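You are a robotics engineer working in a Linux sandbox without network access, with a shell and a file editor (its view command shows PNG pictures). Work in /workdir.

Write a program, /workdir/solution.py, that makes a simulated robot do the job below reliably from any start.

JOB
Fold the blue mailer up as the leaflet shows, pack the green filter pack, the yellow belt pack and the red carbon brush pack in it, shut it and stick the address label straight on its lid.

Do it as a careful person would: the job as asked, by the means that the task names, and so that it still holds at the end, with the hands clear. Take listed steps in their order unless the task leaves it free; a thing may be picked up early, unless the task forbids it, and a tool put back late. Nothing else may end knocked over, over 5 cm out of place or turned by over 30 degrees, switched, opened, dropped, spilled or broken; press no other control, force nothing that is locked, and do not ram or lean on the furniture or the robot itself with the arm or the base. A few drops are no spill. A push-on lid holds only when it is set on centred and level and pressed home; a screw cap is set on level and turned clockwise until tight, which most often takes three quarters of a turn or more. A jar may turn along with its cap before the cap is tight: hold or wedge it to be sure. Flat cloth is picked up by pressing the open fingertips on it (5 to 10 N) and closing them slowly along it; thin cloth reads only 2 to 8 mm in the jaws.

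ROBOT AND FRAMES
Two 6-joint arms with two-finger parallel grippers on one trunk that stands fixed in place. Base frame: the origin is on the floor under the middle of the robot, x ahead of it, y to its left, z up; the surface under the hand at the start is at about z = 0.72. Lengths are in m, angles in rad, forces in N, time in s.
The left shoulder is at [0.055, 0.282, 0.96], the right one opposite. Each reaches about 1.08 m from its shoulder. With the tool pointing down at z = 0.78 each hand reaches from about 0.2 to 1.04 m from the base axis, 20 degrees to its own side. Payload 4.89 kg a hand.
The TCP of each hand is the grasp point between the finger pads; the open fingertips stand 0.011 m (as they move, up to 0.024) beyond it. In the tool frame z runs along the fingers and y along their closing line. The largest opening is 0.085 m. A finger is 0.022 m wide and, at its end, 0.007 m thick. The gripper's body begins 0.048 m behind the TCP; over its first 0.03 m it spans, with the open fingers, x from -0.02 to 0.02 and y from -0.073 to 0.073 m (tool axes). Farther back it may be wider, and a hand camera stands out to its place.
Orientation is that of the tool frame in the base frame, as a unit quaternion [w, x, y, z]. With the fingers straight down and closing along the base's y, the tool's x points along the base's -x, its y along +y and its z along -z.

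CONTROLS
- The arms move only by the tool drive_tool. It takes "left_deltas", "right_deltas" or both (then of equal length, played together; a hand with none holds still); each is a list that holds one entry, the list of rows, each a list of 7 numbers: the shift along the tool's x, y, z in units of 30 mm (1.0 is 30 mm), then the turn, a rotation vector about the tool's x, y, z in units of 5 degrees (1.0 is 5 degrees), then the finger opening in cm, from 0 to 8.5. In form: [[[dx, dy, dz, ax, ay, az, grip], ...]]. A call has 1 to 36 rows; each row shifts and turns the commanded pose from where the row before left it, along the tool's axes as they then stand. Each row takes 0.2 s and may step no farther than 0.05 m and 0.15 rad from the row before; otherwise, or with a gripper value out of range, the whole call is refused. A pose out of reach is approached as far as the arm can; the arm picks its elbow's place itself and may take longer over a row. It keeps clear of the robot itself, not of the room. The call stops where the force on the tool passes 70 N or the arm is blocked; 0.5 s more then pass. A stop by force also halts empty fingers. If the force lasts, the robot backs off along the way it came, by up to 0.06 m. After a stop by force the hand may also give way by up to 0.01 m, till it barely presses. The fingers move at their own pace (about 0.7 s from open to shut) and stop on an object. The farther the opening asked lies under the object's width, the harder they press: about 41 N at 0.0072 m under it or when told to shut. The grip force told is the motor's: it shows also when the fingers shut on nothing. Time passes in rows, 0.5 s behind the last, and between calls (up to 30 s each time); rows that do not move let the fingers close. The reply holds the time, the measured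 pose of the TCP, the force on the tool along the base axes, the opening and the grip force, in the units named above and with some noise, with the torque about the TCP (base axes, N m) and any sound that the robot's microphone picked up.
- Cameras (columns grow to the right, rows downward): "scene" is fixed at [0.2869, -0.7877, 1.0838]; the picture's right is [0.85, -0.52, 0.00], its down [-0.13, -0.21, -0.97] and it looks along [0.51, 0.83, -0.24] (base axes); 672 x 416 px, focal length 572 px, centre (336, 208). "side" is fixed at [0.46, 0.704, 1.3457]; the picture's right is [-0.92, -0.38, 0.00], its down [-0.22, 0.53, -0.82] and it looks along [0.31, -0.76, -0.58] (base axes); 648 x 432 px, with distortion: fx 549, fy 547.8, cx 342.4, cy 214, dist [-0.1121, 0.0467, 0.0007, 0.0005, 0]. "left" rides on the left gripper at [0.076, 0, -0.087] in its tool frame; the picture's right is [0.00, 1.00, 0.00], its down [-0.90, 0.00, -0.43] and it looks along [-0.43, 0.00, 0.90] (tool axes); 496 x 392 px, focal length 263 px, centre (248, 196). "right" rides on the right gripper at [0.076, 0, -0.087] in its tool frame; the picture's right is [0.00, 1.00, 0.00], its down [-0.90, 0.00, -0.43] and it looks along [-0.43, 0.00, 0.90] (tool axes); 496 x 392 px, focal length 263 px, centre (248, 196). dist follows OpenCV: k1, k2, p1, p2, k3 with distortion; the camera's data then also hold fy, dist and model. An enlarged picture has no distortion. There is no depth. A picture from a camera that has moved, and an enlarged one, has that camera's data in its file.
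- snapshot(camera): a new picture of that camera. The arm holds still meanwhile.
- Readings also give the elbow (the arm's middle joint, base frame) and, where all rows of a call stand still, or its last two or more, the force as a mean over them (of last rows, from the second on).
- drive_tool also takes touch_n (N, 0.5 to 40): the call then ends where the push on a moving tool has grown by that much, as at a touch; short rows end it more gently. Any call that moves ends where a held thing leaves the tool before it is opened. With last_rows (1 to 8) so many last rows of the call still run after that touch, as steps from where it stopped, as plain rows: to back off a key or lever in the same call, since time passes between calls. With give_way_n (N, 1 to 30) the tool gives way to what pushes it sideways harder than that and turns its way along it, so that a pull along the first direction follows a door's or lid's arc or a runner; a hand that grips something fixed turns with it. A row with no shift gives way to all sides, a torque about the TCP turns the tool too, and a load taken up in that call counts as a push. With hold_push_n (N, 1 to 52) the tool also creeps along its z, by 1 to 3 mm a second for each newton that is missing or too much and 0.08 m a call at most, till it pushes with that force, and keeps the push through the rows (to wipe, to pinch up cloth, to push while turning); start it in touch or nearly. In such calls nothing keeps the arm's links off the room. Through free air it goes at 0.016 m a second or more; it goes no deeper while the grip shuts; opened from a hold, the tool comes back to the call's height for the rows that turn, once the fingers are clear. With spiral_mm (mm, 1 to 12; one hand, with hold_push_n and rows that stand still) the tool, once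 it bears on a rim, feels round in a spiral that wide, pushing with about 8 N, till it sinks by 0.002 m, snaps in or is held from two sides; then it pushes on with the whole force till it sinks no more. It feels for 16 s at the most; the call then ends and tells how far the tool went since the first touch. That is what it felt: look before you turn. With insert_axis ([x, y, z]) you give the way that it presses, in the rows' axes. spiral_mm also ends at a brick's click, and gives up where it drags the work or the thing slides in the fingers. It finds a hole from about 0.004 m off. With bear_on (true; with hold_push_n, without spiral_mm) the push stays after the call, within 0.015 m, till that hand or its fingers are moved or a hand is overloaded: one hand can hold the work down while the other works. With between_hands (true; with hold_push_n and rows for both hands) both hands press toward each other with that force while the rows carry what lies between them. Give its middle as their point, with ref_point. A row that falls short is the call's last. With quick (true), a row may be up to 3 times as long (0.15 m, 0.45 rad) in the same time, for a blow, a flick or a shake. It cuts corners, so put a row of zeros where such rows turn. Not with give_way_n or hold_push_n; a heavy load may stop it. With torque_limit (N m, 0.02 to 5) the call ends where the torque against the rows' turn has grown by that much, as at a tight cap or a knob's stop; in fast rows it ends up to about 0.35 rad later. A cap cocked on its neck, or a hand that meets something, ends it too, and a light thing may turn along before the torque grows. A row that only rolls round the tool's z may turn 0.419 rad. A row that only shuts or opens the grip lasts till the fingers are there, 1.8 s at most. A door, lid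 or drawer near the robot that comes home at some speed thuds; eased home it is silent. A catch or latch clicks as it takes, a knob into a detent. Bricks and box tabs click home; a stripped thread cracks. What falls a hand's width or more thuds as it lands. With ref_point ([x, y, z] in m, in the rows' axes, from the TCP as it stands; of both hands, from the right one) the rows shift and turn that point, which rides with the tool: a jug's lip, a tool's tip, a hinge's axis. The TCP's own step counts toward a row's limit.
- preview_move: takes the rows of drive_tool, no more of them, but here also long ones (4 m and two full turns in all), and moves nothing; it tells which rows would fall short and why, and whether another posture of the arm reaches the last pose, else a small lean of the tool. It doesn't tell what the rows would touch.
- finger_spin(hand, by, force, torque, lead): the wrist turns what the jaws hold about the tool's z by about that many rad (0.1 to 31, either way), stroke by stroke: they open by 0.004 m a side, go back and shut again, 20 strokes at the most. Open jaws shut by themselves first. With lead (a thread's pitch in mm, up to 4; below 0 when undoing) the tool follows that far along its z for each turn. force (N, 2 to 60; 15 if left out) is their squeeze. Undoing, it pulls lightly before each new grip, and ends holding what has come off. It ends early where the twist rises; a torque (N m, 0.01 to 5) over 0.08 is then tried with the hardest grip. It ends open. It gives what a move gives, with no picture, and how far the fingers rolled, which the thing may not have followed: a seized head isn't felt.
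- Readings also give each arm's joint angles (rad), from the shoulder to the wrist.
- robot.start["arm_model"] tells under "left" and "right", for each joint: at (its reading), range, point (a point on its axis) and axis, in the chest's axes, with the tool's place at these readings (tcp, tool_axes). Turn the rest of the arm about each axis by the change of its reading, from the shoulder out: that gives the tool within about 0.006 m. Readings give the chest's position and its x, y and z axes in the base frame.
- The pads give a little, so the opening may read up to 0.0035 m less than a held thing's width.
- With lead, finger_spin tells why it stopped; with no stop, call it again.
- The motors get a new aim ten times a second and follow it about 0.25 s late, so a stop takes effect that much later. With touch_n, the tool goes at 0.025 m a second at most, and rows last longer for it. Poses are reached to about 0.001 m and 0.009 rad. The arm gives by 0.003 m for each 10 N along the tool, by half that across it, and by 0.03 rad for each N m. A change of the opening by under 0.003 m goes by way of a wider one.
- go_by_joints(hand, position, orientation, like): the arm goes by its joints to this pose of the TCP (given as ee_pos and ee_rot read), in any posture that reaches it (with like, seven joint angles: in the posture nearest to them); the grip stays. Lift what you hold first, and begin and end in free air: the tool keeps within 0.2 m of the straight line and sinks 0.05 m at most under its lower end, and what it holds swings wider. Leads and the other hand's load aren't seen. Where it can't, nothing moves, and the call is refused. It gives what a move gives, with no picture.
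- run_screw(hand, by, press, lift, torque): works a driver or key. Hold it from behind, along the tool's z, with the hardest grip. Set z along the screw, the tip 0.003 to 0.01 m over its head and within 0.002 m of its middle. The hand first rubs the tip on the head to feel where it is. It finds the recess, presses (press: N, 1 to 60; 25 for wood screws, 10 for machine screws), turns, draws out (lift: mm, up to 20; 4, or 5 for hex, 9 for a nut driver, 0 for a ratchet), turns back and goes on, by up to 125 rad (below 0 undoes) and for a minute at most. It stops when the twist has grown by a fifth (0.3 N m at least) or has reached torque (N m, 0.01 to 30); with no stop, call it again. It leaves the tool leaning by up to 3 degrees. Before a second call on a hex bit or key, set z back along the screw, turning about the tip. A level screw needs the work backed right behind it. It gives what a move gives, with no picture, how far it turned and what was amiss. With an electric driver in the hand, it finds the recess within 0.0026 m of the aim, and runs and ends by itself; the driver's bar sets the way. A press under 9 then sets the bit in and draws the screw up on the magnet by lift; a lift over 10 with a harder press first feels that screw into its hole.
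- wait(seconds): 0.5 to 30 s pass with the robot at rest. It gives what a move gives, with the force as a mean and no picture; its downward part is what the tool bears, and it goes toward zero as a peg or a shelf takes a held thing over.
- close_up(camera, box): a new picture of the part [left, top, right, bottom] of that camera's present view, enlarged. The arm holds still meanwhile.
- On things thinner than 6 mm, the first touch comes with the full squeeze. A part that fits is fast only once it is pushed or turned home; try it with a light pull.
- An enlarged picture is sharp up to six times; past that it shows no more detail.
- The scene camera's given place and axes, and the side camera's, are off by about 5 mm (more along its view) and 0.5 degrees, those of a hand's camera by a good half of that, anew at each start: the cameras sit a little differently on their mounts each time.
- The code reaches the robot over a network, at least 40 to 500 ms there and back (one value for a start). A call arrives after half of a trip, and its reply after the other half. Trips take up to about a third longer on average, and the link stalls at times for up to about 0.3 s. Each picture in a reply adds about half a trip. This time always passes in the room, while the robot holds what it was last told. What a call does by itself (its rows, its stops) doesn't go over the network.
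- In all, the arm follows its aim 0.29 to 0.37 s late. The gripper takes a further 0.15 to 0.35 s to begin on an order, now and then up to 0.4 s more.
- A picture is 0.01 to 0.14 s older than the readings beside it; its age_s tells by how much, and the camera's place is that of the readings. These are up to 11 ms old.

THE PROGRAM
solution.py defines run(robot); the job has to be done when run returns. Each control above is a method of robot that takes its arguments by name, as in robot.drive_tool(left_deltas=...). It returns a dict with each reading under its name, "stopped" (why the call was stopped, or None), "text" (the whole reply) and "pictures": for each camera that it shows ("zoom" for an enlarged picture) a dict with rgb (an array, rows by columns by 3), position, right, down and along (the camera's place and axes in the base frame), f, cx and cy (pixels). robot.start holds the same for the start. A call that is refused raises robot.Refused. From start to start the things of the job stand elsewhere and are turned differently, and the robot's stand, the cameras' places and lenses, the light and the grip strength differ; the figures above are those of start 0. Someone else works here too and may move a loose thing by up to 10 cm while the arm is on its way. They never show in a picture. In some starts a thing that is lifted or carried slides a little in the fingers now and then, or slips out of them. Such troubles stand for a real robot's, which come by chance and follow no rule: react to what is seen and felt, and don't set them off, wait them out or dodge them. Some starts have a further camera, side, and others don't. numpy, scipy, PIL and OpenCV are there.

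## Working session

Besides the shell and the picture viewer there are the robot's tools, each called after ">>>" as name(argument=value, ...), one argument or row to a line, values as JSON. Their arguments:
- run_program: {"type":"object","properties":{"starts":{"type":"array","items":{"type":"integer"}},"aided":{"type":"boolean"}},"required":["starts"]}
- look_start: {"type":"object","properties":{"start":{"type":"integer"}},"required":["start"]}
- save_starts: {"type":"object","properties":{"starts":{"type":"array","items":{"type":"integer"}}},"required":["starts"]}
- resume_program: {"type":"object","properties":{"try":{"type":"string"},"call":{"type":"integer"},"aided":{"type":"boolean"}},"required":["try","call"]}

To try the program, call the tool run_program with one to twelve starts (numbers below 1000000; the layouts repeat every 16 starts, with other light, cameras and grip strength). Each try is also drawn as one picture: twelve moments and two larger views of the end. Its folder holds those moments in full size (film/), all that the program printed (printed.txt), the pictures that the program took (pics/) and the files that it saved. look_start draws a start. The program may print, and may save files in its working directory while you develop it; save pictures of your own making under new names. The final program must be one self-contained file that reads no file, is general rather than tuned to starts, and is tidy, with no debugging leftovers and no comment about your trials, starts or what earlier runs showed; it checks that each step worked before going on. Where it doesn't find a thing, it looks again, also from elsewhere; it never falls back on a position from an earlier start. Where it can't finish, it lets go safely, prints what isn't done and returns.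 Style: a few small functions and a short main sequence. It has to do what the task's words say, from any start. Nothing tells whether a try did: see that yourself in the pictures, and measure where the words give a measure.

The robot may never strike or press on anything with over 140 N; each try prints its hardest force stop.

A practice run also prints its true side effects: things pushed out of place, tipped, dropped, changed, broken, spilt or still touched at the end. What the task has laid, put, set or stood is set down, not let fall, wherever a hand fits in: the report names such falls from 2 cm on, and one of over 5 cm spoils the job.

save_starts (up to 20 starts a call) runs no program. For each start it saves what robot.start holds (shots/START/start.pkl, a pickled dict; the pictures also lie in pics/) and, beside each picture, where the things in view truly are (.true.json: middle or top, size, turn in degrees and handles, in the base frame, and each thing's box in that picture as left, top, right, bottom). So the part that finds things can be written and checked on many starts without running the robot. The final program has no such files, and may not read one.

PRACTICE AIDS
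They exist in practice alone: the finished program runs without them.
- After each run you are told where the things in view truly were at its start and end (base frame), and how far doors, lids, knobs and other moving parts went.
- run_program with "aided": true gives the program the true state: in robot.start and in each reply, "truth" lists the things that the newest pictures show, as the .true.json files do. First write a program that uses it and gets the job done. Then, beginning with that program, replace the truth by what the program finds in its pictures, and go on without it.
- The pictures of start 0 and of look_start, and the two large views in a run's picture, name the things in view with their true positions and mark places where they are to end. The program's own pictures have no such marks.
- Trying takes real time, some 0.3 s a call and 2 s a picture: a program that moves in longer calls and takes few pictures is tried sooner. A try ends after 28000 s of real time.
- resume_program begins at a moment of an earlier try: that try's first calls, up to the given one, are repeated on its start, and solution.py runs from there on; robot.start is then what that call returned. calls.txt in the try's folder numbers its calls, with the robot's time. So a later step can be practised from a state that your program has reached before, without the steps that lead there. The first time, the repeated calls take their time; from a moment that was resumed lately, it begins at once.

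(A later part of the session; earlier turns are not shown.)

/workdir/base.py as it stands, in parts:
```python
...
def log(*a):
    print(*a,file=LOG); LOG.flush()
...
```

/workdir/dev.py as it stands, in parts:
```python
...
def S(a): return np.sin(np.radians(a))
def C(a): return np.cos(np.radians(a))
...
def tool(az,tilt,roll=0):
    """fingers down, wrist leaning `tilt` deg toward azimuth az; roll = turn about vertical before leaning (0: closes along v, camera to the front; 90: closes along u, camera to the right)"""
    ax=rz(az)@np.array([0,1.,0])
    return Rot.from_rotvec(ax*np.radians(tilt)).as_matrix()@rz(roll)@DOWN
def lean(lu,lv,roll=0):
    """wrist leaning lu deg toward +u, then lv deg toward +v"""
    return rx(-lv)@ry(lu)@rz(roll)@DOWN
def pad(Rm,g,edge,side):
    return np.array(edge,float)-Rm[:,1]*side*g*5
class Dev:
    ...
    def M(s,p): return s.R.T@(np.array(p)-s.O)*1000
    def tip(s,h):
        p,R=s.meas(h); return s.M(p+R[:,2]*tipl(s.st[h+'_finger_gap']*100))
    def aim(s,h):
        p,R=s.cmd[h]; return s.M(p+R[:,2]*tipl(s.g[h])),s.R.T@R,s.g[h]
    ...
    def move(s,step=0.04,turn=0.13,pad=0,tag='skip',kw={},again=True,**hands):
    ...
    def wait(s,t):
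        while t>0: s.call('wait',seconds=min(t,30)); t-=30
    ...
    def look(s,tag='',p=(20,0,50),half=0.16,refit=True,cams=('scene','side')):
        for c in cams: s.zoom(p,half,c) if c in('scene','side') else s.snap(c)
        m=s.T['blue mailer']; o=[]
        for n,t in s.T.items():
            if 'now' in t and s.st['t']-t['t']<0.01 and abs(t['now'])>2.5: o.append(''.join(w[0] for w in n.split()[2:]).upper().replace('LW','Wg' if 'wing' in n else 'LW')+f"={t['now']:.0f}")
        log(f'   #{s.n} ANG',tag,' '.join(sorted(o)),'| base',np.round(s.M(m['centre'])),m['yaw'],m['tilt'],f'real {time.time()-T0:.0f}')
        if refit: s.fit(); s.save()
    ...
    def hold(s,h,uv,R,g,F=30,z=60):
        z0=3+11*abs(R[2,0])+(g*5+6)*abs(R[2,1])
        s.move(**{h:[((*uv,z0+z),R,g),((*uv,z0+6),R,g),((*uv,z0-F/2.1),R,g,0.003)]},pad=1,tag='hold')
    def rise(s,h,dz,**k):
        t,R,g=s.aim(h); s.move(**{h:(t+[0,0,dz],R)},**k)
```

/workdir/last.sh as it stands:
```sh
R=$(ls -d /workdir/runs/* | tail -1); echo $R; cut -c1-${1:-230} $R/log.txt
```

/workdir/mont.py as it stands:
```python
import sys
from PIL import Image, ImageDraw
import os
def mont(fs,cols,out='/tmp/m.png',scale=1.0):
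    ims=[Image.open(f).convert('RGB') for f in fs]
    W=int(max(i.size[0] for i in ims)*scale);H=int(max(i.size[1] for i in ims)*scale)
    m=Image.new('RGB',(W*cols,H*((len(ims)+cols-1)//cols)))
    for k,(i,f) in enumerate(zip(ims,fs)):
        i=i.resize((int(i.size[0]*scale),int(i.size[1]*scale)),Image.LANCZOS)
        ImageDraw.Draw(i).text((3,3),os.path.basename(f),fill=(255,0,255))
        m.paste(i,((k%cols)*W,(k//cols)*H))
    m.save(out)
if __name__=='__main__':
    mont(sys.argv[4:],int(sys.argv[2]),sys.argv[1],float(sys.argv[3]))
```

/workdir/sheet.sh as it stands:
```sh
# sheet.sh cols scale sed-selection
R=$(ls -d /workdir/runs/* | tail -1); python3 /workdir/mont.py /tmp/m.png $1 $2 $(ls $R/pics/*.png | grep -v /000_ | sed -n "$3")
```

View /tmp/m.png

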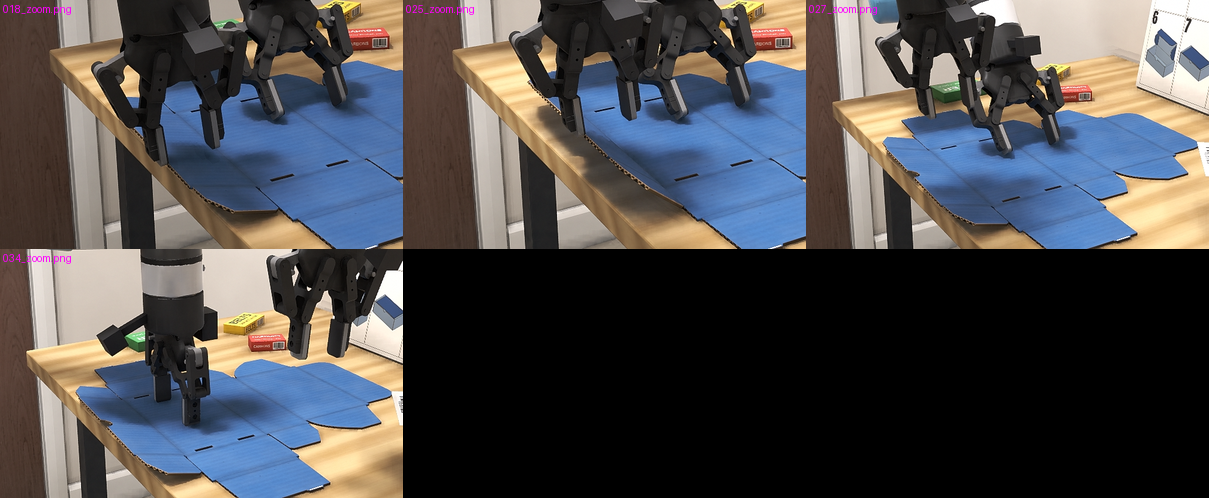

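```bash
cd /workdir && cat > proto.py <<'EOF'
Z=np.array([0,0,1.])
def drag(d,du):
    R=tool(90,20,90); d.hold('left',(20,0),R,8,F=9)
    d.move(left=((20+du,0,3+11*S(20)-4.3),R),step=0.008,pad=1); d.rise('left',30)
class Flap:
    def __init__(s,hinge,az,r):
        s.H=np.array([*hinge,1.5]); s.n=np.array([C(az),S(az),0]); s.r=r; s.az=az
    def dir(s,a): return s.n*C(a)+Z*S(a)
    def nrm(s,a): return Z*C(a)-s.n*S(a)
    def pt(s,a,r,t=-1.5): return s.H+s.dir(a)*r+s.nrm(a)*t
    def wp(s,p,R,g=4): return (pad(R,g,p,np.sign(R[:,1]@s.n)),R,g)
    def under(s,a,R,ov=14,g=4):
        up=-R[:,2]; a1=np.degrees(np.arctan2(up[2],up@s.n))
        return s.wp(s.pt(a,s.r)-up*ov if a<a1 else s.pt(a,s.r-ov),R,g)
def flift(d,h,f,R,P,top,rowdeg=1.5,fb=(),g=4):
    at=lambda a,rr,dz=0:f.wp(f.pt(a,rr,-0.7)+Z*dz,R,g)
    d.move(**{h:[at(0,f.r+8,50),at(0,f.r+8,8),(*at(0,f.r+8,-2.5),0.004)]},pad=2,tag='down'); dz=-2.5
    z=d.tip(h)[2]-at(0,f.r)[0][2]
    if abs(z)>0.5 and d.F(h)[2]<1.5: dz-=z; d.move(**{h:at(0,f.r+8,dz)},pad=2,tag='level')
    rr=f.r-P/1.3
    d.move(**{h:at(0,rr,dz)},step=0.003,pad=3,tag='push'); a0=0
    for a in (*fb,top):
        F=d.F(h); rad=F@f.dir(a0); tan=-F@f.nrm(a0)
        log(f'      a={a0} rr={rr:.1f} radial {rad:.1f} tangential {tan:.1f}')
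        if a0 and rad<1: log('   lost'); return False
        rr-=np.clip((P-rad)/1.5,-6,6)
        d.move(**{h:[at(x,rr,(f.r-rr)*S(x)*0.6) for x in np.linspace(a0,a,int(np.ceil((a-a0)/rowdeg))+1)]},step=0.01,pad=3,tag=f'lift {a}'); a0=a
    return at(top,f.r+12,(f.r-rr)*S(top)*0.6)
def arc(d,h,f,R,a0,a1,ov=14,deg=5,tag='arc',g=4):
    d.move(**{h:[f.under(a,R,ov,g) for a in np.linspace(a0,a1,int(np.ceil(abs(a1-a0)/deg))+1)]},step=0.02,pad=2,tag=tag)
EOF
cat > solution.py <<'EOF'
exec(open('/workdir/dev.py').read()); exec(open('/workdir/proto.py').read())
def run(robot):
    d=Dev(robot,(14,5))
    d.move(left=((0,60,80),lean(0,0,0),8))
    d.hold('left',(0,55),lean(0,0,0),6,F=27,z=30)
    f=Flap((0,-165.5),-90,65); R=lean(0,-7,0)
    L=dict(p=(0,-160,30),half=0.08,refit=False,cams=('scene',))
    out=flift(d,'right',f,R,8,40,fb=(10,)); d.look(**L)
    d.move(right=out); d.look(**L)
    R=lean(0,-45,0)
    d.move(right=[f.wp((0,-250,30),R),f.wp((0,-240,7),R),f.wp((0,-220,7),R)],tag='in')
    for a,b in ((16,60),(60,100),(100,140),(140,180)):
        arc(d,'right',f,R,a,b); d.look(**L)
    arc(d,'right',f,R,180,80,deg=10); d.look(**L)
EOF
```

```text
(no output)
```

>>> resume_program(
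  try="014_start0",
  call=5,
  aided=true,
)

```text
start 0: the program crashed; ended at 45 s after 17 calls; force stops 1, the hardest at 70 N; side effects: spares mailer is still touched; spares mailer right inner is still touched; picture: runs/018_start0/film.png
truly, at the start (base frame, m): blue mailer middle [0.676, -0.041, 0.721], turned -92.0 degrees; green filter pack middle [0.752, 0.267, 0.729], turned -176.0 degrees; blue mailer inside top [0.68, -0.041, 0.723], turned -92.0 degrees; yellow belt pack middle [0.934, 0.267, 0.728], turned 32.0 degrees; red carbon brush pack middle [0.905, 0.148, 0.729], turned -23.0 degrees; address label middle [0.806, -0.305, 0.795], turned -128.0 degrees; blue mailer left inner wall middle [0.684, 0.158, 0.721], turned to 0.0 degrees (shut 90.0, open 0.0); blue mailer left wall top middle [0.683, 0.124, 0.721], turned to 0.0 degrees (shut 90.0, open 0.0); blue mailer left outer wall middle [0.682, 0.089, 0.721], turned to -0.0 degrees (shut 90.0, open 0.0); blue mailer left front ear middle [0.597, 0.081, 0.721], turned to -0.0 degrees (shut 90.0, open 0.0); blue mailer right inner wall middle [0.667, -0.239, 0.721], turned to 0.0 degrees (shut 90.0, open 0.0); blue mailer right wall top middle [0.669, -0.205, 0.721], turned to 0.0 degrees (shut 90.0, open 0.0); blue mailer left back ear middle [0.765, 0.074, 0.721], turned to 0.0 degrees (shut 90.0, open 0.0); label feeder middle [0.844, -0.335, 0.757], turned -128.0 degrees; blue mailer right outer wall middle [0.67, -0.17, 0.721], turned to -0.0 degrees (shut 90.0, open 0.0); blue mailer right front ear middle [0.587, -0.155, 0.721], turned to -0.0 degrees (shut 90.0, open 0.0)
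truly, at the end (base frame, m): blue mailer middle [0.663, -0.017, 0.721], turned -92.0 degrees; green filter pack middle [0.752, 0.267, 0.729], turned -176.0 degrees; blue mailer inside top [0.667, -0.017, 0.723], turned -92.0 degrees; yellow belt pack middle [0.934, 0.267, 0.728], turned 32.0 degrees; red carbon brush pack middle [0.905, 0.148, 0.729], turned -23.0 degrees; address label middle [0.806, -0.305, 0.795], turned -128.0 degrees; blue mailer right inner wall middle [0.656, -0.193, 0.784], turned to 4.9 degrees (shut 90.0, open 0.0); blue mailer right wall top middle [0.657, -0.17, 0.758], turned to 11.0 degrees (shut 90.0, open 0.0); blue mailer right outer wall middle [0.658, -0.141, 0.739], turned to 33.0 degrees (shut 90.0, open 0.0); blue mailer front wall middle [0.578, -0.013, 0.722], turned to 1.1 degrees (shut 90.0, open 0.0); blue mailer left outer wall middle [0.668, 0.113, 0.722], turned to 0.1 degrees (shut 90.0, open 0.0); blue mailer back wall middle [0.748, -0.02, 0.722], turned to 0.2 degrees (shut 90.0, open 0.0); blue mailer right front ear middle [0.574, -0.131, 0.722], turned to 0.2 degrees (shut 90.0, open 0.0); blue mailer right back ear middle [0.741, -0.138, 0.722], turned to 0.5 degrees (shut 90.0, open 0.0); blue mailer left front ear middle [0.584, 0.105, 0.722], turned to 0.0 degrees (shut 90.0, open 0.0); blue mailer left back ear middle [0.751, 0.098, 0.722], turned to 0.1 degrees (shut 90.0, open 0.0)
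truly, parts that move: blue mailer left inner wall turns from 90 (shut) to 0 (open) degrees: 0 at the start, 0 to 0 on the way, 0 at the end; blue mailer left wall top turns from 90 (shut) to 0 (open) degrees: 0 at the start, 0 to 0 on the way, 0 at the end; blue mailer left outer wall turns from 90 (shut) to 0 (open) degrees: -0 at the start, -0 to 0.1 on the way, 0.1 at the end; blue mailer left front ear turns from 90 (shut) to 0 (open) degrees: -0 at the start, -0 to -0 on the way, 0 at the end; blue mailer right inner wall turns from 90 (shut) to 0 (open) degrees: 0 at the start, 0 to 16.3 on the way, 4.9 at the end; blue mailer right wall top turns from 90 (shut) to 0 (open) degrees: 0 at the start, 0 to 24 on the way, 11 at the end; blue mailer left back ear turns from 90 (shut) to 0 (open) degrees: 0 at the start, 0 to 0.1 on the way, 0.1 at the end; blue mailer right outer wall turns from 90 (shut) to 0 (open) degrees: -0 at the start, -0 to 49.9 on the way, 33 at the end
Traceback (most recent call last):
  File "solution.py", line 13, in run
    arc(d,'right',f,R,a,b); d.look(**L)
    ~~~^^^^^^^^^^^^^^^^^^^
  File "<string>", line 30, in arc
  File "<string>", line 75, in move
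RuntimeError: force
```

```bash
cd /workdir && ./last.sh 200; ./sheet.sh 4 0.5 '2,10p'
```

```text
/workdir/runs/018_start0
#7 t=15.4 hold L tip[ 0.5 54.3  2.4] F[-7.9  3.9 27.5] g62.2
#8 t=18.9 down R tip[  -0.3 -218.     3. ] F[-0.6 -0.7  5.8] g40.0
#9 t=21.2 push R tip[   0.2 -208.6    2.8] F[-0.1 -9.3  6.5] g41.1
      a=0 rr=58.8 radial 9.3 tangential -6.5
#10 t=24.1 lift 10 R tip[  -0.1 -207.6   13.9] F[-0.4 -7.9  1.5] g40.8
      a=10 rr=59.7 radial 8.1 tangential -0.1
#11 t=29.6 lift 40 R tip[  -0.2 -193.5   45. ] F[ 0.4 -5.6  1.4] g40.3
   #12 ANG  RIW=16 RWT=24 | base [0. 0. 1.] -92.0 0 real 57
   #14 ANG  RWT=6 | base [0. 0. 1.] -92.0 0 real 60
#15 t=33.3 in R tip[  -0.9 -208.    22.1] F[ 1.  -1.   1.2] g40.2
#16 t=36.4 arc R tip[  -0.1 -179.    59.5] F[ 0.4 -0.1  0.5] g40.2
   #17 ANG  RIW=11 ROW=14 RWT=19 | base [0. 0. 1.] -92.0 0 real 77
#18 t=39.5 arc R tip[  -1.  -144.9   66.3] F[-0.7 -2.   0.6] g40.2
   #19 ANG  RIW=7 ROW=37 RWT=14 | base [0. 0. 1.] -92.0 0 real 87
#20 t=42.6 arc R tip[   0.2 -121.    58.2] F[ -5.5 -21.3  21.1] g40.8
   #21 ANG  RIW=5 ROW=50 RWT=9 | base [1. 0. 1.] -92.0 0 real 97
#22 t=44.5 arc L tip[ 2.8 59.4  2.5] F[-0.6 -1.6  3.7] g60.6 R tip[   3.2 -118.5   50.9] F[ 0.2  0.1 -0.1] g42.7 stopped in row 6 (right hand): the force on the tool passed its limit at 70 N (the read
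```

View /tmp/m.png

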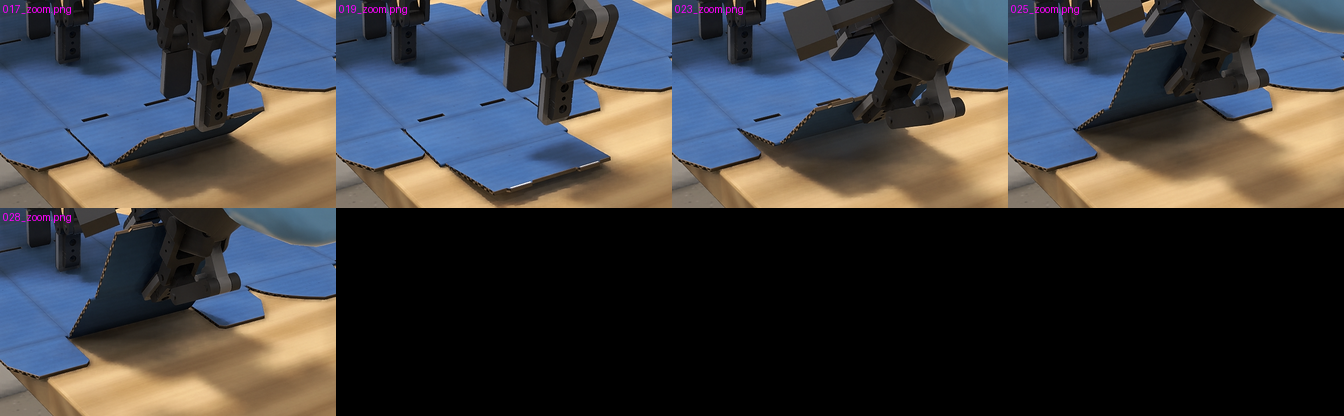

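```bash
cd /workdir
cat >> proto.py <<'EOF'
SC=dict(refit=False,cams=('scene',))
def front(d,dwell=0):
    d.hold('left',(62,20),tool(90,35,90),6.5,F=27,z=20)
    f=Flap((-53.7,-35),180,63)
    out=flift(d,'right',f,lean(-7,0,90),11,42,fb=(10,)); d.move(right=out)
    R=lean(-45,0,90)
    d.move(right=[f.wp(f.pt(0,85)+Z*30,R),f.wp(f.pt(0,75)+Z*7,R),f.wp(f.pt(0,58)+Z*7,R)],tag='in')
    arc(d,'right',f,R,20,130,deg=7); d.look(p=(-40,0,30),half=0.09,**SC)
    for a in (135,140):
        arc(d,'right',f,R,a-5,a); d.look(p=(-40,0,30),half=0.09,**SC)
    d.wait(dwell)
    arc(d,'right',f,R,140,70,deg=10); t,R,g=d.aim('right'); d.move(right=(t-R[:,2]*40,R))
    d.look(**SC)
def back(d,dwell=0):
    d.rise('left',100); R=lean(7,0,90)
    d.move(right=((40,-200,140),R,4))
    d.hold('left',(-18,20),lean(-12,0,0),8,F=27,z=90)
    d.look(cams=('scene',))
    f=Flap((53.7,-112),0,155.5); L=dict(p=(110,-40,60),half=0.13,**SC)
    out=flift(d,'right',f,R,5.5,34,fb=(3,8,14,20,27),rowdeg=1); d.look(**L)
    d.move(right=out); d.look(**L)
EOF
cat > solution.py <<'EOF'
exec(open('/workdir/dev.py').read()); exec(open('/workdir/proto.py').read())
def run(robot):
    d=Dev(robot,(14,5))
    front(d,90); back(d)
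EOF
```

```text
(no output)
```

>>> resume_program(
  try="014_start0",
  call=5,
  aided=true,
)

```text
start 0: the program ran to its end; ended at 169 s after 36 calls; force stops 0; side effects: spares mailer is still touched; picture: runs/019_start0/film.png
truly, at the start (base frame, m): blue mailer middle [0.676, -0.041, 0.721], turned -92.0 degrees; green filter pack middle [0.752, 0.267, 0.729], turned -176.0 degrees; blue mailer inside top [0.68, -0.041, 0.723], turned -92.0 degrees; yellow belt pack middle [0.934, 0.267, 0.728], turned 32.0 degrees; red carbon brush pack middle [0.905, 0.148, 0.729], turned -23.0 degrees; address label middle [0.806, -0.305, 0.795], turned -128.0 degrees; blue mailer left inner wall middle [0.684, 0.158, 0.721], turned to 0.0 degrees (shut 90.0, open 0.0); blue mailer left wall top middle [0.683, 0.124, 0.721], turned to 0.0 degrees (shut 90.0, open 0.0); blue mailer left outer wall middle [0.682, 0.089, 0.721], turned to -0.0 degrees (shut 90.0, open 0.0); blue mailer left front ear middle [0.597, 0.081, 0.721], turned to -0.0 degrees (shut 90.0, open 0.0); blue mailer right inner wall middle [0.667, -0.239, 0.721], turned to 0.0 degrees (shut 90.0, open 0.0); blue mailer right wall top middle [0.669, -0.205, 0.721], turned to 0.0 degrees (shut 90.0, open 0.0); blue mailer left back ear middle [0.765, 0.074, 0.721], turned to 0.0 degrees (shut 90.0, open 0.0); label feeder middle [0.844, -0.335, 0.757], turned -128.0 degrees; blue mailer right outer wall middle [0.67, -0.17, 0.721], turned to -0.0 degrees (shut 90.0, open 0.0); blue mailer right front ear middle [0.587, -0.155, 0.721], turned to -0.0 degrees (shut 90.0, open 0.0)
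truly, at the end (base frame, m): blue mailer middle [0.661, -0.039, 0.721], turned -92.0 degrees; green filter pack middle [0.752, 0.267, 0.729], turned -176.0 degrees; blue mailer inside top [0.665, -0.039, 0.723], turned -92.0 degrees; yellow belt pack middle [0.934, 0.267, 0.728], turned 32.0 degrees; red carbon brush pack middle [0.905, 0.148, 0.729], turned -23.0 degrees; address label middle [0.806, -0.305, 0.795], turned -128.0 degrees; blue mailer front wall middle [0.601, -0.037, 0.752], turned to 78.7 degrees (shut 90.0, open 0.0); blue mailer left front ear middle [0.605, 0.081, 0.751], turned to -0.0 degrees (shut 90.0, open 0.0); blue mailer right lid wing middle [0.825, -0.154, 0.732], turned to 0.5 degrees (shut 90.0, open 0.0); blue mailer back wall middle [0.746, -0.042, 0.725], turned to 5.9 degrees (shut 90.0, open 0.0); blue mailer left outer wall middle [0.665, 0.091, 0.722], turned to 0.1 degrees (shut 90.0, open 0.0); blue mailer right front ear middle [0.598, -0.156, 0.751], turned to 0.0 degrees (shut 90.0, open 0.0); blue mailer left back ear middle [0.748, 0.077, 0.725], turned to 0.1 degrees (shut 90.0, open 0.0); blue mailer right back ear middle [0.74, -0.16, 0.725], turned to 0.2 degrees (shut 90.0, open 0.0); blue mailer left wall top middle [0.666, 0.126, 0.722], turned to -0.1 degrees (shut 90.0, open 0.0); blue mailer right outer wall middle [0.657, -0.169, 0.722], turned to 0.0 degrees (shut 90.0, open 0.0)
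truly, parts that move: blue mailer left inner wall turns from 90 (shut) to 0 (open) degrees: 0 at the start, 0 to 0 on the way, 0 at the end; blue mailer left wall top turns from 90 (shut) to 0 (open) degrees: 0 at the start, -0.1 to 0 on the way, -0.1 at the end; blue mailer left outer wall turns from 90 (shut) to 0 (open) degrees: -0 at the start, -0 to 0.8 on the way, 0.1 at the end; blue mailer left front ear turns from 90 (shut) to 0 (open) degrees: -0 at the start, -0 to -0 on the way, -0 at the end; blue mailer right inner wall turns from 90 (shut) to 0 (open) degrees: 0 at the start, 0 to 0 on the way, -0 at the end; blue mailer right wall top turns from 90 (shut) to 0 (open) degrees: 0 at the start, 0 to 0 on the way, -0 at the end; blue mailer left back ear turns from 90 (shut) to 0 (open) degrees: 0 at the start, 0 to 0.1 on the way, 0.1 at the end; blue mailer right outer wall turns from 90 (shut) to 0 (open) degrees: -0 at the start, -0 to 0.2 on the way, 0 at the end
```

```bash
cd /workdir && ./last.sh 200; ./sheet.sh 4 0.5 '2,10p'
```

```text
/workdir/runs/019_start0
#6 t=11.7 hold L tip[63.1 19.7  8.9] F[-4.  -1.5 25.2] g67.1
#7 t=16.2 down R tip[-104.2  -34.     0.9] F[-0.5  0.6 -0.4] g40.2
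#8 t=17.5 level R tip[-104.6  -34.2    3.6] F[-0.7  0.5 -0.8] g40.2
#9 t=20.6 push R tip[-92.2 -35.2   3. ] F[-9.4 -1.9  0.8] g41.4
      a=0 rr=54.5 radial 9.4 tangential -0.8
#10 t=23.5 lift 10 R tip[-90.7 -35.4  11.9] F[-10.1  -2.1  -1.8] g41.4
      a=10 rr=53.5 radial 9.7 tangential 3.5
#11 t=29.4 lift 42 R tip[-76.  -35.   42.7] F[-9.2 -1.9  1.7] g41.4
#13 t=32.6 in R tip[-99.2 -35.9  21.5] F[-0.9  1.  -0.1] g39.8
#14 t=37.1 arc R tip[-10.2 -34.1  56.6] F[-2.3 -0.2  2.7] g40.3
   #15 ANG  FW=122 | base [4. 0. 1.] -92.0 0 real 66
#16 t=38.8 arc R tip[ -6.3 -33.8  53.1] F[-2.5 -1.6  2.5] g40.3
   #17 ANG  FW=128 | base [4. 0. 1.] -92.0 0 real 71
#18 t=40.5 arc R tip[ -3.9 -33.8  49.8] F[-1.3  0.6  2.6] g40.3
   #19 ANG  FW=133 | base [4. 0. 1.] -92.0 0 real 75
#23 t=135.2 arc R tip[-58.3 -34.9  61.2] F[-0.8 -0.5 -0.1] g39.7
   #25 ANG  FW=79 | base [4. 0. 1.] -92.0 0 real 224
   (held thing left) stopped in row 3 (left hand): the held t
#29 t=146.4 hold L tip[-17.4  18.7   4.8] F[ 0.5  2.1 23.5] g82.8
   #30 ANG  FW=79 | base [3. 0. 1.] -92.0 0 real 237
#31 t=149.8 down R tip[ 195.4 -111.9    2.8] F[ 0.2 -0.1  4.7] g40.3
#32 t=152.2 push R tip[ 186.6 -113.2    2.8] F[10.6 -1.9  2.6] g41.5
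      a=0 rr=151.3 radial 10.6 tangential -2.6
#33 t=154.2 lift 3 R tip[ 187.  -113.2   10.5] F[ 3.7 -0.2 -0.3] g40.4
      a=3 rr=154.6 radial 3.7 tangential 0.5
#34 t=156.8 lift 8 R tip[ 185.4 -112.8   24.7] F[ 4.3 -4.1 -0.6] g40.7
      a=8 rr=153.4 radial 4.2 tangential 1.2
#35 t=159.4 lift 14 R tip[ 181.7 -112.9   39.5] F[ 6.4 -2.6  0.7] g40.7
      a=14 rr=152.6 radial 6.4 tangential 0.9
#36 t=162.2 lift 20 R tip[ 177.6 -112.9   54.6] F[ 4.1 -2.  -1. ] g40.7
      a=20 rr=153.2 radial 3.5 tangential 2.3
#37 t=165.1 lift 27 R tip[ 169.  -112.8   72.8] F[ 4.9 -1.5  0.6] g40.7
      a=27 rr=151.8 radial 4.6 tangential 1.7
#38 t=168.0 lift 34 R tip[ 159.  -112.7   89.8] F[ 4.5 -1.9  1. ] g40.7
   #39 ANG  BW=26 FW=79 L=12 RWg=6 | base [-0. -0.  1.] -92.0 0 real 270
   #41 ANG  BW=6 FW=79 | base [-0. -0.  1.] -92.0 0 real 273
```

View /tmp/m.png

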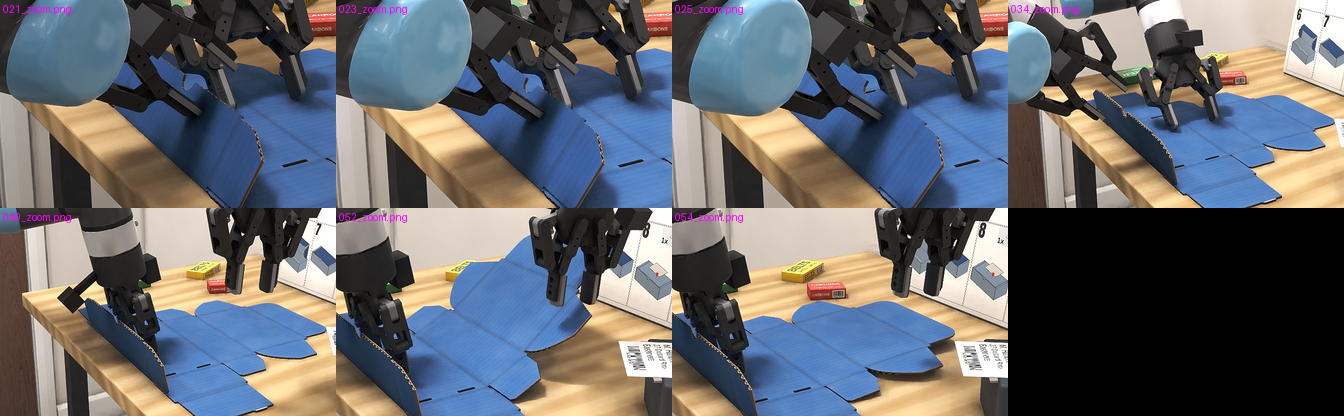

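```bash
cd /workdir
cat >> proto.py <<'EOF'
def back2(d):
    f=Flap((53.7,-112),0,156); R=lean(7,0,90); L=dict(p=(60,-40,90),half=0.16,**SC)
    U=lambda a:f.under(a,R,np.interp(a,[35,70],[14,24]))
    w=U(6); d.move(right=[(w[0]+[12,0,60],R),(w[0]+[12,0,0],R),(*w,0.004)],pad=1,tag='in')
    for a,b in ((6,30),(30,102)):
        d.move(right=[U(x) for x in np.linspace(a,b,int((b-a)/3)+1)],pad=1,tag='arc'); d.look(**L)
    d.move(right=[U(x) for x in np.linspace(102,42,8)]); d.look(**L)
    d.rise('left',100)
    RL=tool(90,35,90)
    d.move(left=((-10,195,110),RL,6.5)); d.hold('left',(0,195),RL,6.5,F=27,z=30); d.look(p=(60,-40,90),half=0.16,cams=('scene',))
    for a,b in ((42,100),(100,140)):
        d.move(right=[U(x) for x in np.linspace(a,b,int((b-a)/5)+1)],pad=1,tag='arc'); d.look(**L)
    d.wait(10)
    d.move(right=[U(x) for x in np.linspace(140,70,10)]); d.look(**L)
EOF
cat > solution.py <<'EOF'
exec(open('/workdir/dev.py').read()); exec(open('/workdir/proto.py').read())
def run(robot):
    d=Dev(robot,(19,41))
    back2(d)
EOF
```

```text
(no output)
```

>>> resume_program(
  try="019_start0",
  call=41,
  aided=true,
)

```text
start 0: the program ran to its end; ended at 214 s after 19 calls; force stops 0; side effects: spares mailer left inner is still touched; picture: runs/020_start0/film.png
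truly, at the start (base frame, m): blue mailer middle [0.676, -0.041, 0.721], turned -92.0 degrees; green filter pack middle [0.752, 0.267, 0.729], turned -176.0 degrees; blue mailer inside top [0.68, -0.041, 0.723], turned -92.0 degrees; yellow belt pack middle [0.934, 0.267, 0.728], turned 32.0 degrees; red carbon brush pack middle [0.905, 0.148, 0.729], turned -23.0 degrees; address label middle [0.806, -0.305, 0.795], turned -128.0 degrees; blue mailer left inner wall middle [0.684, 0.158, 0.721], turned to 0.0 degrees (shut 90.0, open 0.0); blue mailer left wall top middle [0.683, 0.124, 0.721], turned to 0.0 degrees (shut 90.0, open 0.0); blue mailer left outer wall middle [0.682, 0.089, 0.721], turned to -0.0 degrees (shut 90.0, open 0.0); blue mailer left front ear middle [0.597, 0.081, 0.721], turned to -0.0 degrees (shut 90.0, open 0.0); blue mailer right inner wall middle [0.667, -0.239, 0.721], turned to 0.0 degrees (shut 90.0, open 0.0); blue mailer right wall top middle [0.669, -0.205, 0.721], turned to 0.0 degrees (shut 90.0, open 0.0); blue mailer left back ear middle [0.765, 0.074, 0.721], turned to 0.0 degrees (shut 90.0, open 0.0); label feeder middle [0.844, -0.335, 0.757], turned -128.0 degrees; blue mailer right outer wall middle [0.67, -0.17, 0.721], turned to -0.0 degrees (shut 90.0, open 0.0); blue mailer right front ear middle [0.587, -0.155, 0.721], turned to -0.0 degrees (shut 90.0, open 0.0)
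truly, at the end (base frame, m): blue mailer middle [0.661, -0.039, 0.722], turned -92.0 degrees; green filter pack middle [0.752, 0.267, 0.729], turned -176.0 degrees; blue mailer inside top [0.665, -0.039, 0.723], turned -92.0 degrees; yellow belt pack middle [0.934, 0.267, 0.728], turned 32.0 degrees; red carbon brush pack middle [0.905, 0.148, 0.729], turned -23.0 degrees; address label middle [0.806, -0.305, 0.795], turned -128.0 degrees; blue mailer left inner wall middle [0.667, 0.16, 0.721], turned to 0.7 degrees (shut 90.0, open 0.0); blue mailer right lid wing middle [0.733, -0.152, 0.83], turned to 1.5 degrees (shut 90.0, open 0.0); blue mailer left wall top middle [0.666, 0.126, 0.721], turned to -0.7 degrees (shut 90.0, open 0.0); blue mailer left outer wall middle [0.665, 0.091, 0.722], turned to -0.0 degrees (shut 90.0, open 0.0); blue mailer left front ear middle [0.605, 0.081, 0.751], turned to -0.0 degrees (shut 90.0, open 0.0); blue mailer left back ear middle [0.731, 0.077, 0.749], turned to 0.1 degrees (shut 90.0, open 0.0); blue mailer lid middle [0.738, -0.042, 0.83], turned to 29.3 degrees (shut 90.0, open 0.0); blue mailer right back ear middle [0.723, -0.16, 0.749], turned to 0.2 degrees (shut 90.0, open 0.0); blue mailer tuck flap middle [0.733, -0.041, 0.91], turned to 0.1 degrees (shut 90.0, open 0.0); blue mailer left lid wing middle [0.741, 0.068, 0.83], turned to 0.1 degrees (shut 90.0, open 0.0)
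truly, parts that move: blue mailer left inner wall turns from 90 (shut) to 0 (open) degrees: 0 at the start, -0.1 to 0.7 on the way, 0.7 at the end; blue mailer left wall top turns from 90 (shut) to 0 (open) degrees: 0 at the start, -0.7 to 0 on the way, -0.7 at the end; blue mailer left outer wall turns from 90 (shut) to 0 (open) degrees: -0 at the start, -0 to 0.8 on the way, -0 at the end; blue mailer left front ear turns from 90 (shut) to 0 (open) degrees: -0 at the start, -0 to -0 on the way, -0 at the end; blue mailer right inner wall turns from 90 (shut) to 0 (open) degrees: 0 at the start, 0 to 0 on the way, -0 at the end; blue mailer right wall top turns from 90 (shut) to 0 (open) degrees: 0 at the start, 0 to 0 on the way, -0 at the end; blue mailer left back ear turns from 90 (shut) to 0 (open) degrees: 0 at the start, 0 to 0.1 on the way, 0.1 at the end; blue mailer right outer wall turns from 90 (shut) to 0 (open) degrees: -0 at the start, -0 to 0.2 on the way, 0 at the end
```

```bash
cd /workdir && ./last.sh 200; ./sheet.sh 4 0.5 '$!{h;d}' 2>/dev/null; R=$(ls -d runs/* | tail -1); python3 mont.py /tmp/m.png 4 0.5 $(ls $R/pics/*.png | tail -8)
```

```text
/workdir/runs/020_start0
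#42 t=171.7 in R tip[ 187.  -112.     4.5] F[ 4.  -0.9 -0.8] g40.9
#43 t=174.4 arc R tip[ 168.8 -112.9   69.6] F[ 9.7 -3.1  3.2] g41.3
   #44 ANG  BW=20 FW=79 L=10 RWg=5 | base [-1. -0.  1.] -92.0 0 real 283
#45 t=180.5 arc R tip[   6.1 -110.9  133.6] F[ 1.2 -1.1  1.9] g40.4
   #46 ANG  BW=68 FW=79 L=56 RWg=5 | base [-1. -0.  1.] -92.0 0 real 294
   #48 ANG  BW=29 FW=79 L=28 | base [-1. -0.  1.] -92.0 0 real 299
   (held thing left) stopped in row 3 (left hand): the held t
#52 t=192.6 hold L tip[  1.  195.8   8.9] F[-3.5 -2.3 32.6] g67.5
   #53 ANG  BW=29 L=28 | base [-1. -0.  2.] -92.0 0 real 308
#54 t=196.1 arc R tip[   9.3 -112.2  135.1] F[ 1.  -0.9  0.6] g40.3
   #55 ANG  L=44 | base [-0.  0.  2.] -92.0 0 real 314
#56 t=199.8 arc R tip[ -69.  -112.1   90.5] F[ 0.2 -0.3  1.3] g40.2
   #57 ANG  L=47 RWg=3 | base [-0.  0.  2.] -92.0 0 real 320
   #60 ANG  L=29 | base [1. 0. 2.] -92.0 0 real 343
```

View /tmp/m.png

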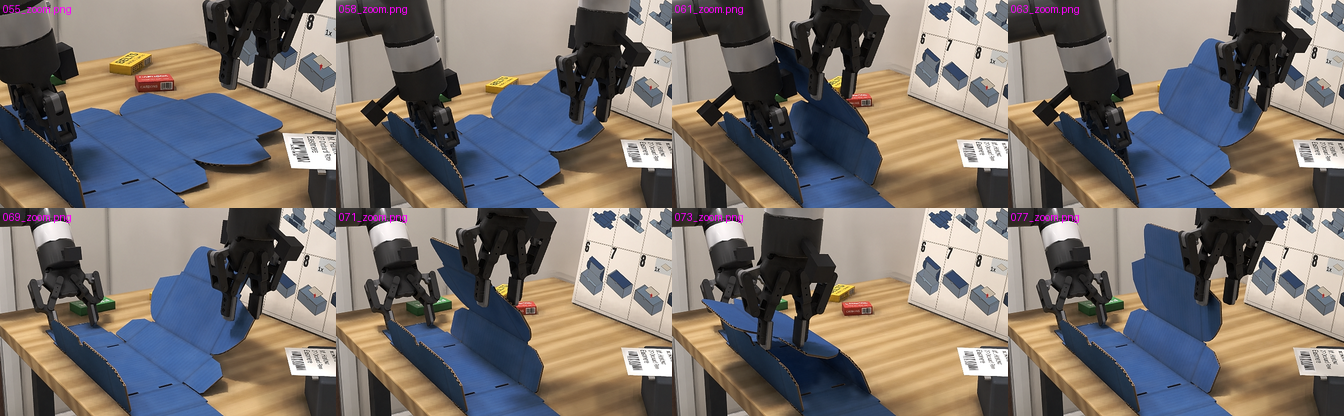

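```bash
cd /workdir
cat >> proto.py <<'EOF'
def back2(d):
    f=Flap((53.7,-73),0,181); L=dict(p=(60,-40,90),half=0.16,refit=False,cams=('side',))
    def U(a):
        R=lean(0,-40,np.interp(a,[10,70],[0,90]))
        return (pad(R,4,f.pt(a,181,np.interp(a,[0,70],[-12,-1.5])),-1),R,4)
    w=U(5.5); d.move(right=[(w[0]+[0,-25,70],w[1]),(w[0]+[0,-25,0],w[1]),(*w,0.008)],pad=1,tag='in')
    for a,b in ((5.5,30),(30,102)):
        d.move(right=[U(x) for x in np.linspace(a,b,int((b-a)/4)+1)],pad=1,tag='arc'); d.look(**{**L,'cams':('scene',)})
    d.move(right=[U(x) for x in np.linspace(102,42,8)]); d.look(**{**L,'cams':('scene',)})
    d.rise('left',100)
    RL=tool(90,35,90)
    d.move(left=((-10,195,110),RL,6.5)); d.hold('left',(0,195),RL,6.5,F=25,z=30); d.look(p=(60,-40,90),half=0.16,cams=('scene',))
    for a,b in ((42,100),(100,141)):
        d.move(right=[U(x) for x in np.linspace(a,b,int((b-a)/5)+1)],pad=1,tag='arc'); d.look(**{**L,'cams':('scene',)})
    d.wait(10)
    d.move(right=[U(x) for x in np.linspace(141,70,10)]); t,R,g=d.aim('right'); d.move(right=(t-R[:,2]*50,R)); d.look(**{**L,'cams':('scene','side')})
EOF
python3 - <<'EOF'
s=open('/workdir/dev.py').read()
s=s.replace("""        log(f'   #{s.n} ANG',tag""","""        for k in ('back','front'):
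            e=[t for n,t in s.T.items() if k+' ear' in n and s.st['t']-t['t']<0.01 and abs(t['now'])<3]
            if e and not any(x.startswith(k[0].upper()+'W') for x in o):
                c=s.M(e[0]['centre']); o.append(f"({k[0]}w~{np.degrees(np.arctan2(c[2]-1.5,c[0]*(1 if k=='back' else -1)-53.7)):.0f})")
        log(f'   #{s.n} ANG',tag""")
open('/workdir/dev.py','w').write(s)
EOF
cat > tail.sh <<'EOF'
# tail.sh n cols scale : log of the last run and a sheet of its last n pictures
R=$(ls -d /workdir/runs/* | tail -1); echo $R; cut -c1-200 $R/log.txt; python3 /workdir/mont.py /tmp/m.png ${2:-4} ${3:-0.5} $(ls $R/pics/*.png | tail -$1)
EOF
chmod +x tail.sh
```

```text
(no output)
```

>>> resume_program(
  try="019_start0",
  call=41,
  aided=true,
)

```text
start 0: the program ran to its end; ended at 217 s after 21 calls; force stops 0; side effects: spares mailer left inner is still touched; picture: runs/021_start0/film.png
truly, at the start (base frame, m): blue mailer middle [0.676, -0.041, 0.721], turned -92.0 degrees; green filter pack middle [0.752, 0.267, 0.729], turned -176.0 degrees; blue mailer inside top [0.68, -0.041, 0.723], turned -92.0 degrees; yellow belt pack middle [0.934, 0.267, 0.728], turned 32.0 degrees; red carbon brush pack middle [0.905, 0.148, 0.729], turned -23.0 degrees; address label middle [0.806, -0.305, 0.795], turned -128.0 degrees; blue mailer left inner wall middle [0.684, 0.158, 0.721], turned to 0.0 degrees (shut 90.0, open 0.0); blue mailer left wall top middle [0.683, 0.124, 0.721], turned to 0.0 degrees (shut 90.0, open 0.0); blue mailer left outer wall middle [0.682, 0.089, 0.721], turned to -0.0 degrees (shut 90.0, open 0.0); blue mailer left front ear middle [0.597, 0.081, 0.721], turned to -0.0 degrees (shut 90.0,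 open 0.0); blue mailer right inner wall middle [0.667, -0.239, 0.721], turned to 0.0 degrees (shut 90.0, open 0.0); blue mailer right wall top middle [0.669, -0.205, 0.721], turned to 0.0 degrees (shut 90.0, open 0.0); blue mailer left back ear middle [0.765, 0.074, 0.721], turned to 0.0 degrees (shut 90.0, open 0.0); label feeder middle [0.844, -0.335, 0.757], turned -128.0 degrees; blue mailer right outer wall middle [0.67, -0.17, 0.721], turned to -0.0 degrees (shut 90.0, open 0.0); blue mailer right front ear middle [0.587, -0.155, 0.721], turned to -0.0 degrees (shut 90.0, open 0.0)
truly, at the end (base frame, m): blue mailer middle [0.662, -0.038, 0.722], turned -91.0 degrees; green filter pack middle [0.752, 0.267, 0.729], turned -176.0 degrees; blue mailer inside top [0.666, -0.038, 0.723], turned -91.0 degrees; yellow belt pack middle [0.934, 0.267, 0.728], turned 32.0 degrees; red carbon brush pack middle [0.905, 0.148, 0.729], turned -23.0 degrees; address label middle [0.806, -0.305, 0.795], turned -128.0 degrees; blue mailer left inner wall middle [0.664, 0.161, 0.721], turned to 0.7 degrees (shut 90.0, open 0.0); blue mailer left wall top middle [0.664, 0.127, 0.721], turned to -0.6 degrees (shut 90.0, open 0.0); blue mailer left outer wall middle [0.664, 0.092, 0.722], turned to -0.0 degrees (shut 90.0, open 0.0); blue mailer left back ear middle [0.723, 0.08, 0.751], turned to -1.4 degrees (shut 90.0, open 0.0); blue mailer left front ear middle [0.604, 0.081, 0.751], turned to -0.0 degrees (shut 90.0, open 0.0); blue mailer right lid wing middle [0.735, -0.149, 0.835], turned to 0.5 degrees (shut 90.0, open 0.0); blue mailer tuck flap middle [0.75, -0.039, 0.913], turned to 1.4 degrees (shut 90.0, open 0.0); blue mailer left lid wing middle [0.738, 0.072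, 0.835], turned to 0.1 degrees (shut 90.0, open 0.0); blue mailer lid middle [0.737, -0.039, 0.835], turned to 1.3 degrees (shut 90.0, open 0.0); blue mailer right back ear middle [0.721, -0.157, 0.751], turned to -1.2 degrees (shut 90.0, open 0.0)
truly, parts that move: blue mailer left inner wall turns from 90 (shut) to 0 (open) degrees: 0 at the start, -0.1 to 0.7 on the way, 0.7 at the end; blue mailer left wall top turns from 90 (shut) to 0 (open) degrees: 0 at the start, -0.6 to 0 on the way, -0.6 at the end; blue mailer left outer wall turns from 90 (shut) to 0 (open) degrees: -0 at the start, -0 to 1.9 on the way, -0 at the end; blue mailer left front ear turns from 90 (shut) to 0 (open) degrees: -0 at the start, -0 to -0 on the way, -0 at the end; blue mailer right inner wall turns from 90 (shut) to 0 (open) degrees: 0 at the start, 0 to 0 on the way, 0 at the end; blue mailer right wall top turns from 90 (shut) to 0 (open) degrees: 0 at the start, 0 to 0 on the way, 0 at the end; blue mailer left back ear turns from 90 (shut) to 0 (open) degrees: 0 at the start, -3.3 to 0.1 on the way, -1.4 at the end; blue mailer right outer wall turns from 90 (shut) to 0 (open) degrees: -0 at the start, -0 to -0 on the way, 0 at the end
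```

```bash
cd /workdir && ./tail.sh 8
```

```text
/workdir/runs/021_start0
#42 t=174.1 in R tip[232.  -57.9  20.4] F[-1.  -1.1  0.2] g40.4
#43 t=176.4 arc R tip[203.  -59.9  96.5] F[-0.8 -0.6 -1.3] g40.4
   #44 ANG  BW=25 FW=79 L=9 | base [1. 0. 1.] -91.0 0 real 16
#45 t=181.3 arc R tip[ -3.9 -73.7 178.4] F[ 0.3 -0.2  1.6] g40.4
   #46 ANG  BW=97 FW=79 L=9 | base [1. 1. 1.] -91.0 0 real 29
   #48 ANG  BW=43 FW=79 | base [1. 1. 1.] -91.0 0 real 37
   (held thing left) stopped in row 3 (left hand): the held t
#52 t=193.6 hold L tip[ -0.9 194.9   9. ] F[-3.9 -2.  28.7] g66.6
   #53 ANG  (bw~45) (fw~76) | base [1. 1. 2.] -91.0 0 real 52
#54 t=198.9 arc R tip[  1.1 -72.9 181.1] F[ 0.3 -1.1  1.3] g40.7
   #55 ANG  (bw~98) (fw~79) L=6 | base [0. 0. 4.] -91.0 2 real 65
#56 t=201.8 arc R tip[-107.3  -73.6  116.8] F[ 1.9 -2.2  0.6] g40.7
   #57 ANG  (fw~79) L=11 LBE=-3 | base [0. 0. 5.] -91.0 2 real 73
   #62 ANG  (bw~79) (fw~79) | base [0. 0. 2.] -91.0 0 real 103
```

View /tmp/m.png

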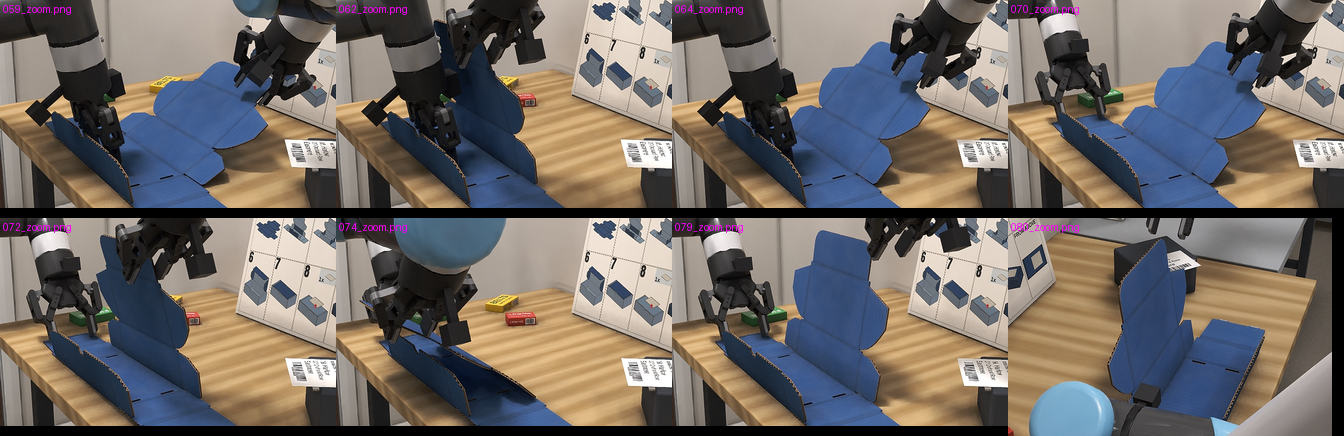

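```bash
cd /workdir
cat >> proto.py <<'EOF'
CORNERS=np.array([(x,y*s,-z) for x in(-11,11) for s in(-1,1) for y,z in((6.5,0),(12,7))],float)
def ear_wp(su,sv,al,W=79):
    w=np.array([su*C(W),0,S(W)]); m=np.array([-su*S(W),0,C(W)]); V=np.array([0,sv,0.])
    e=V*C(al)+m*S(al); n=m*C(al)-V*S(al)
    R=lean(-su*np.interp(al,[60,130],[0,10]),sv*45,0)
    P=CORNERS@R.T; k=P@n; c=(np.exp(k)@P)/np.exp(k).sum()
    p=np.array([su*53.7,sv*95.7,1.5])+w*9+e*36-n*(1.5+k.max())-e*(c@e)
    p[2]=max(p[2],12)
    return (p,R,0)
def ear(d,h,su,sv,top=160,dwell=2,cams=('scene',)):
    L=dict(p=(0,sv*90,40),half=0.08,refit=False,cams=cams)
    w=ear_wp(su,sv,-14); d.move(**{h:[(w[0]+[0,sv*45,60],w[1],0),(w[0]+[0,sv*25,15],w[1]),w]})
    for a,b in ((-14,90),(90,top)):
        d.move(**{h:[ear_wp(su,sv,x) for x in np.linspace(a,b,int((b-a)/8)+1)]},pad=2,tag=f'ear {b}'); d.look(**L)
    d.wait(dwell)
    w=ear_wp(su,sv,70)
    d.move(**{h:[ear_wp(su,sv,x) for x in np.linspace(top,70,7)]+[(w[0]+[0,sv*50,60],w[1])]}); d.look(**L)
EOF
cat > solution.py <<'EOF'
exec(open('/workdir/dev.py').read()); exec(open('/workdir/proto.py').read())
def run(robot):
    d=Dev(robot,(21,62))
    d.move(right=[((120,-190,200),lean(0,-40,45),0),((-40,-200,120),lean(0,-45,0),0)])
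    ear(d,'right',-1,-1); ear(d,'right',1,-1)
EOF
```

```text
(no output)
```

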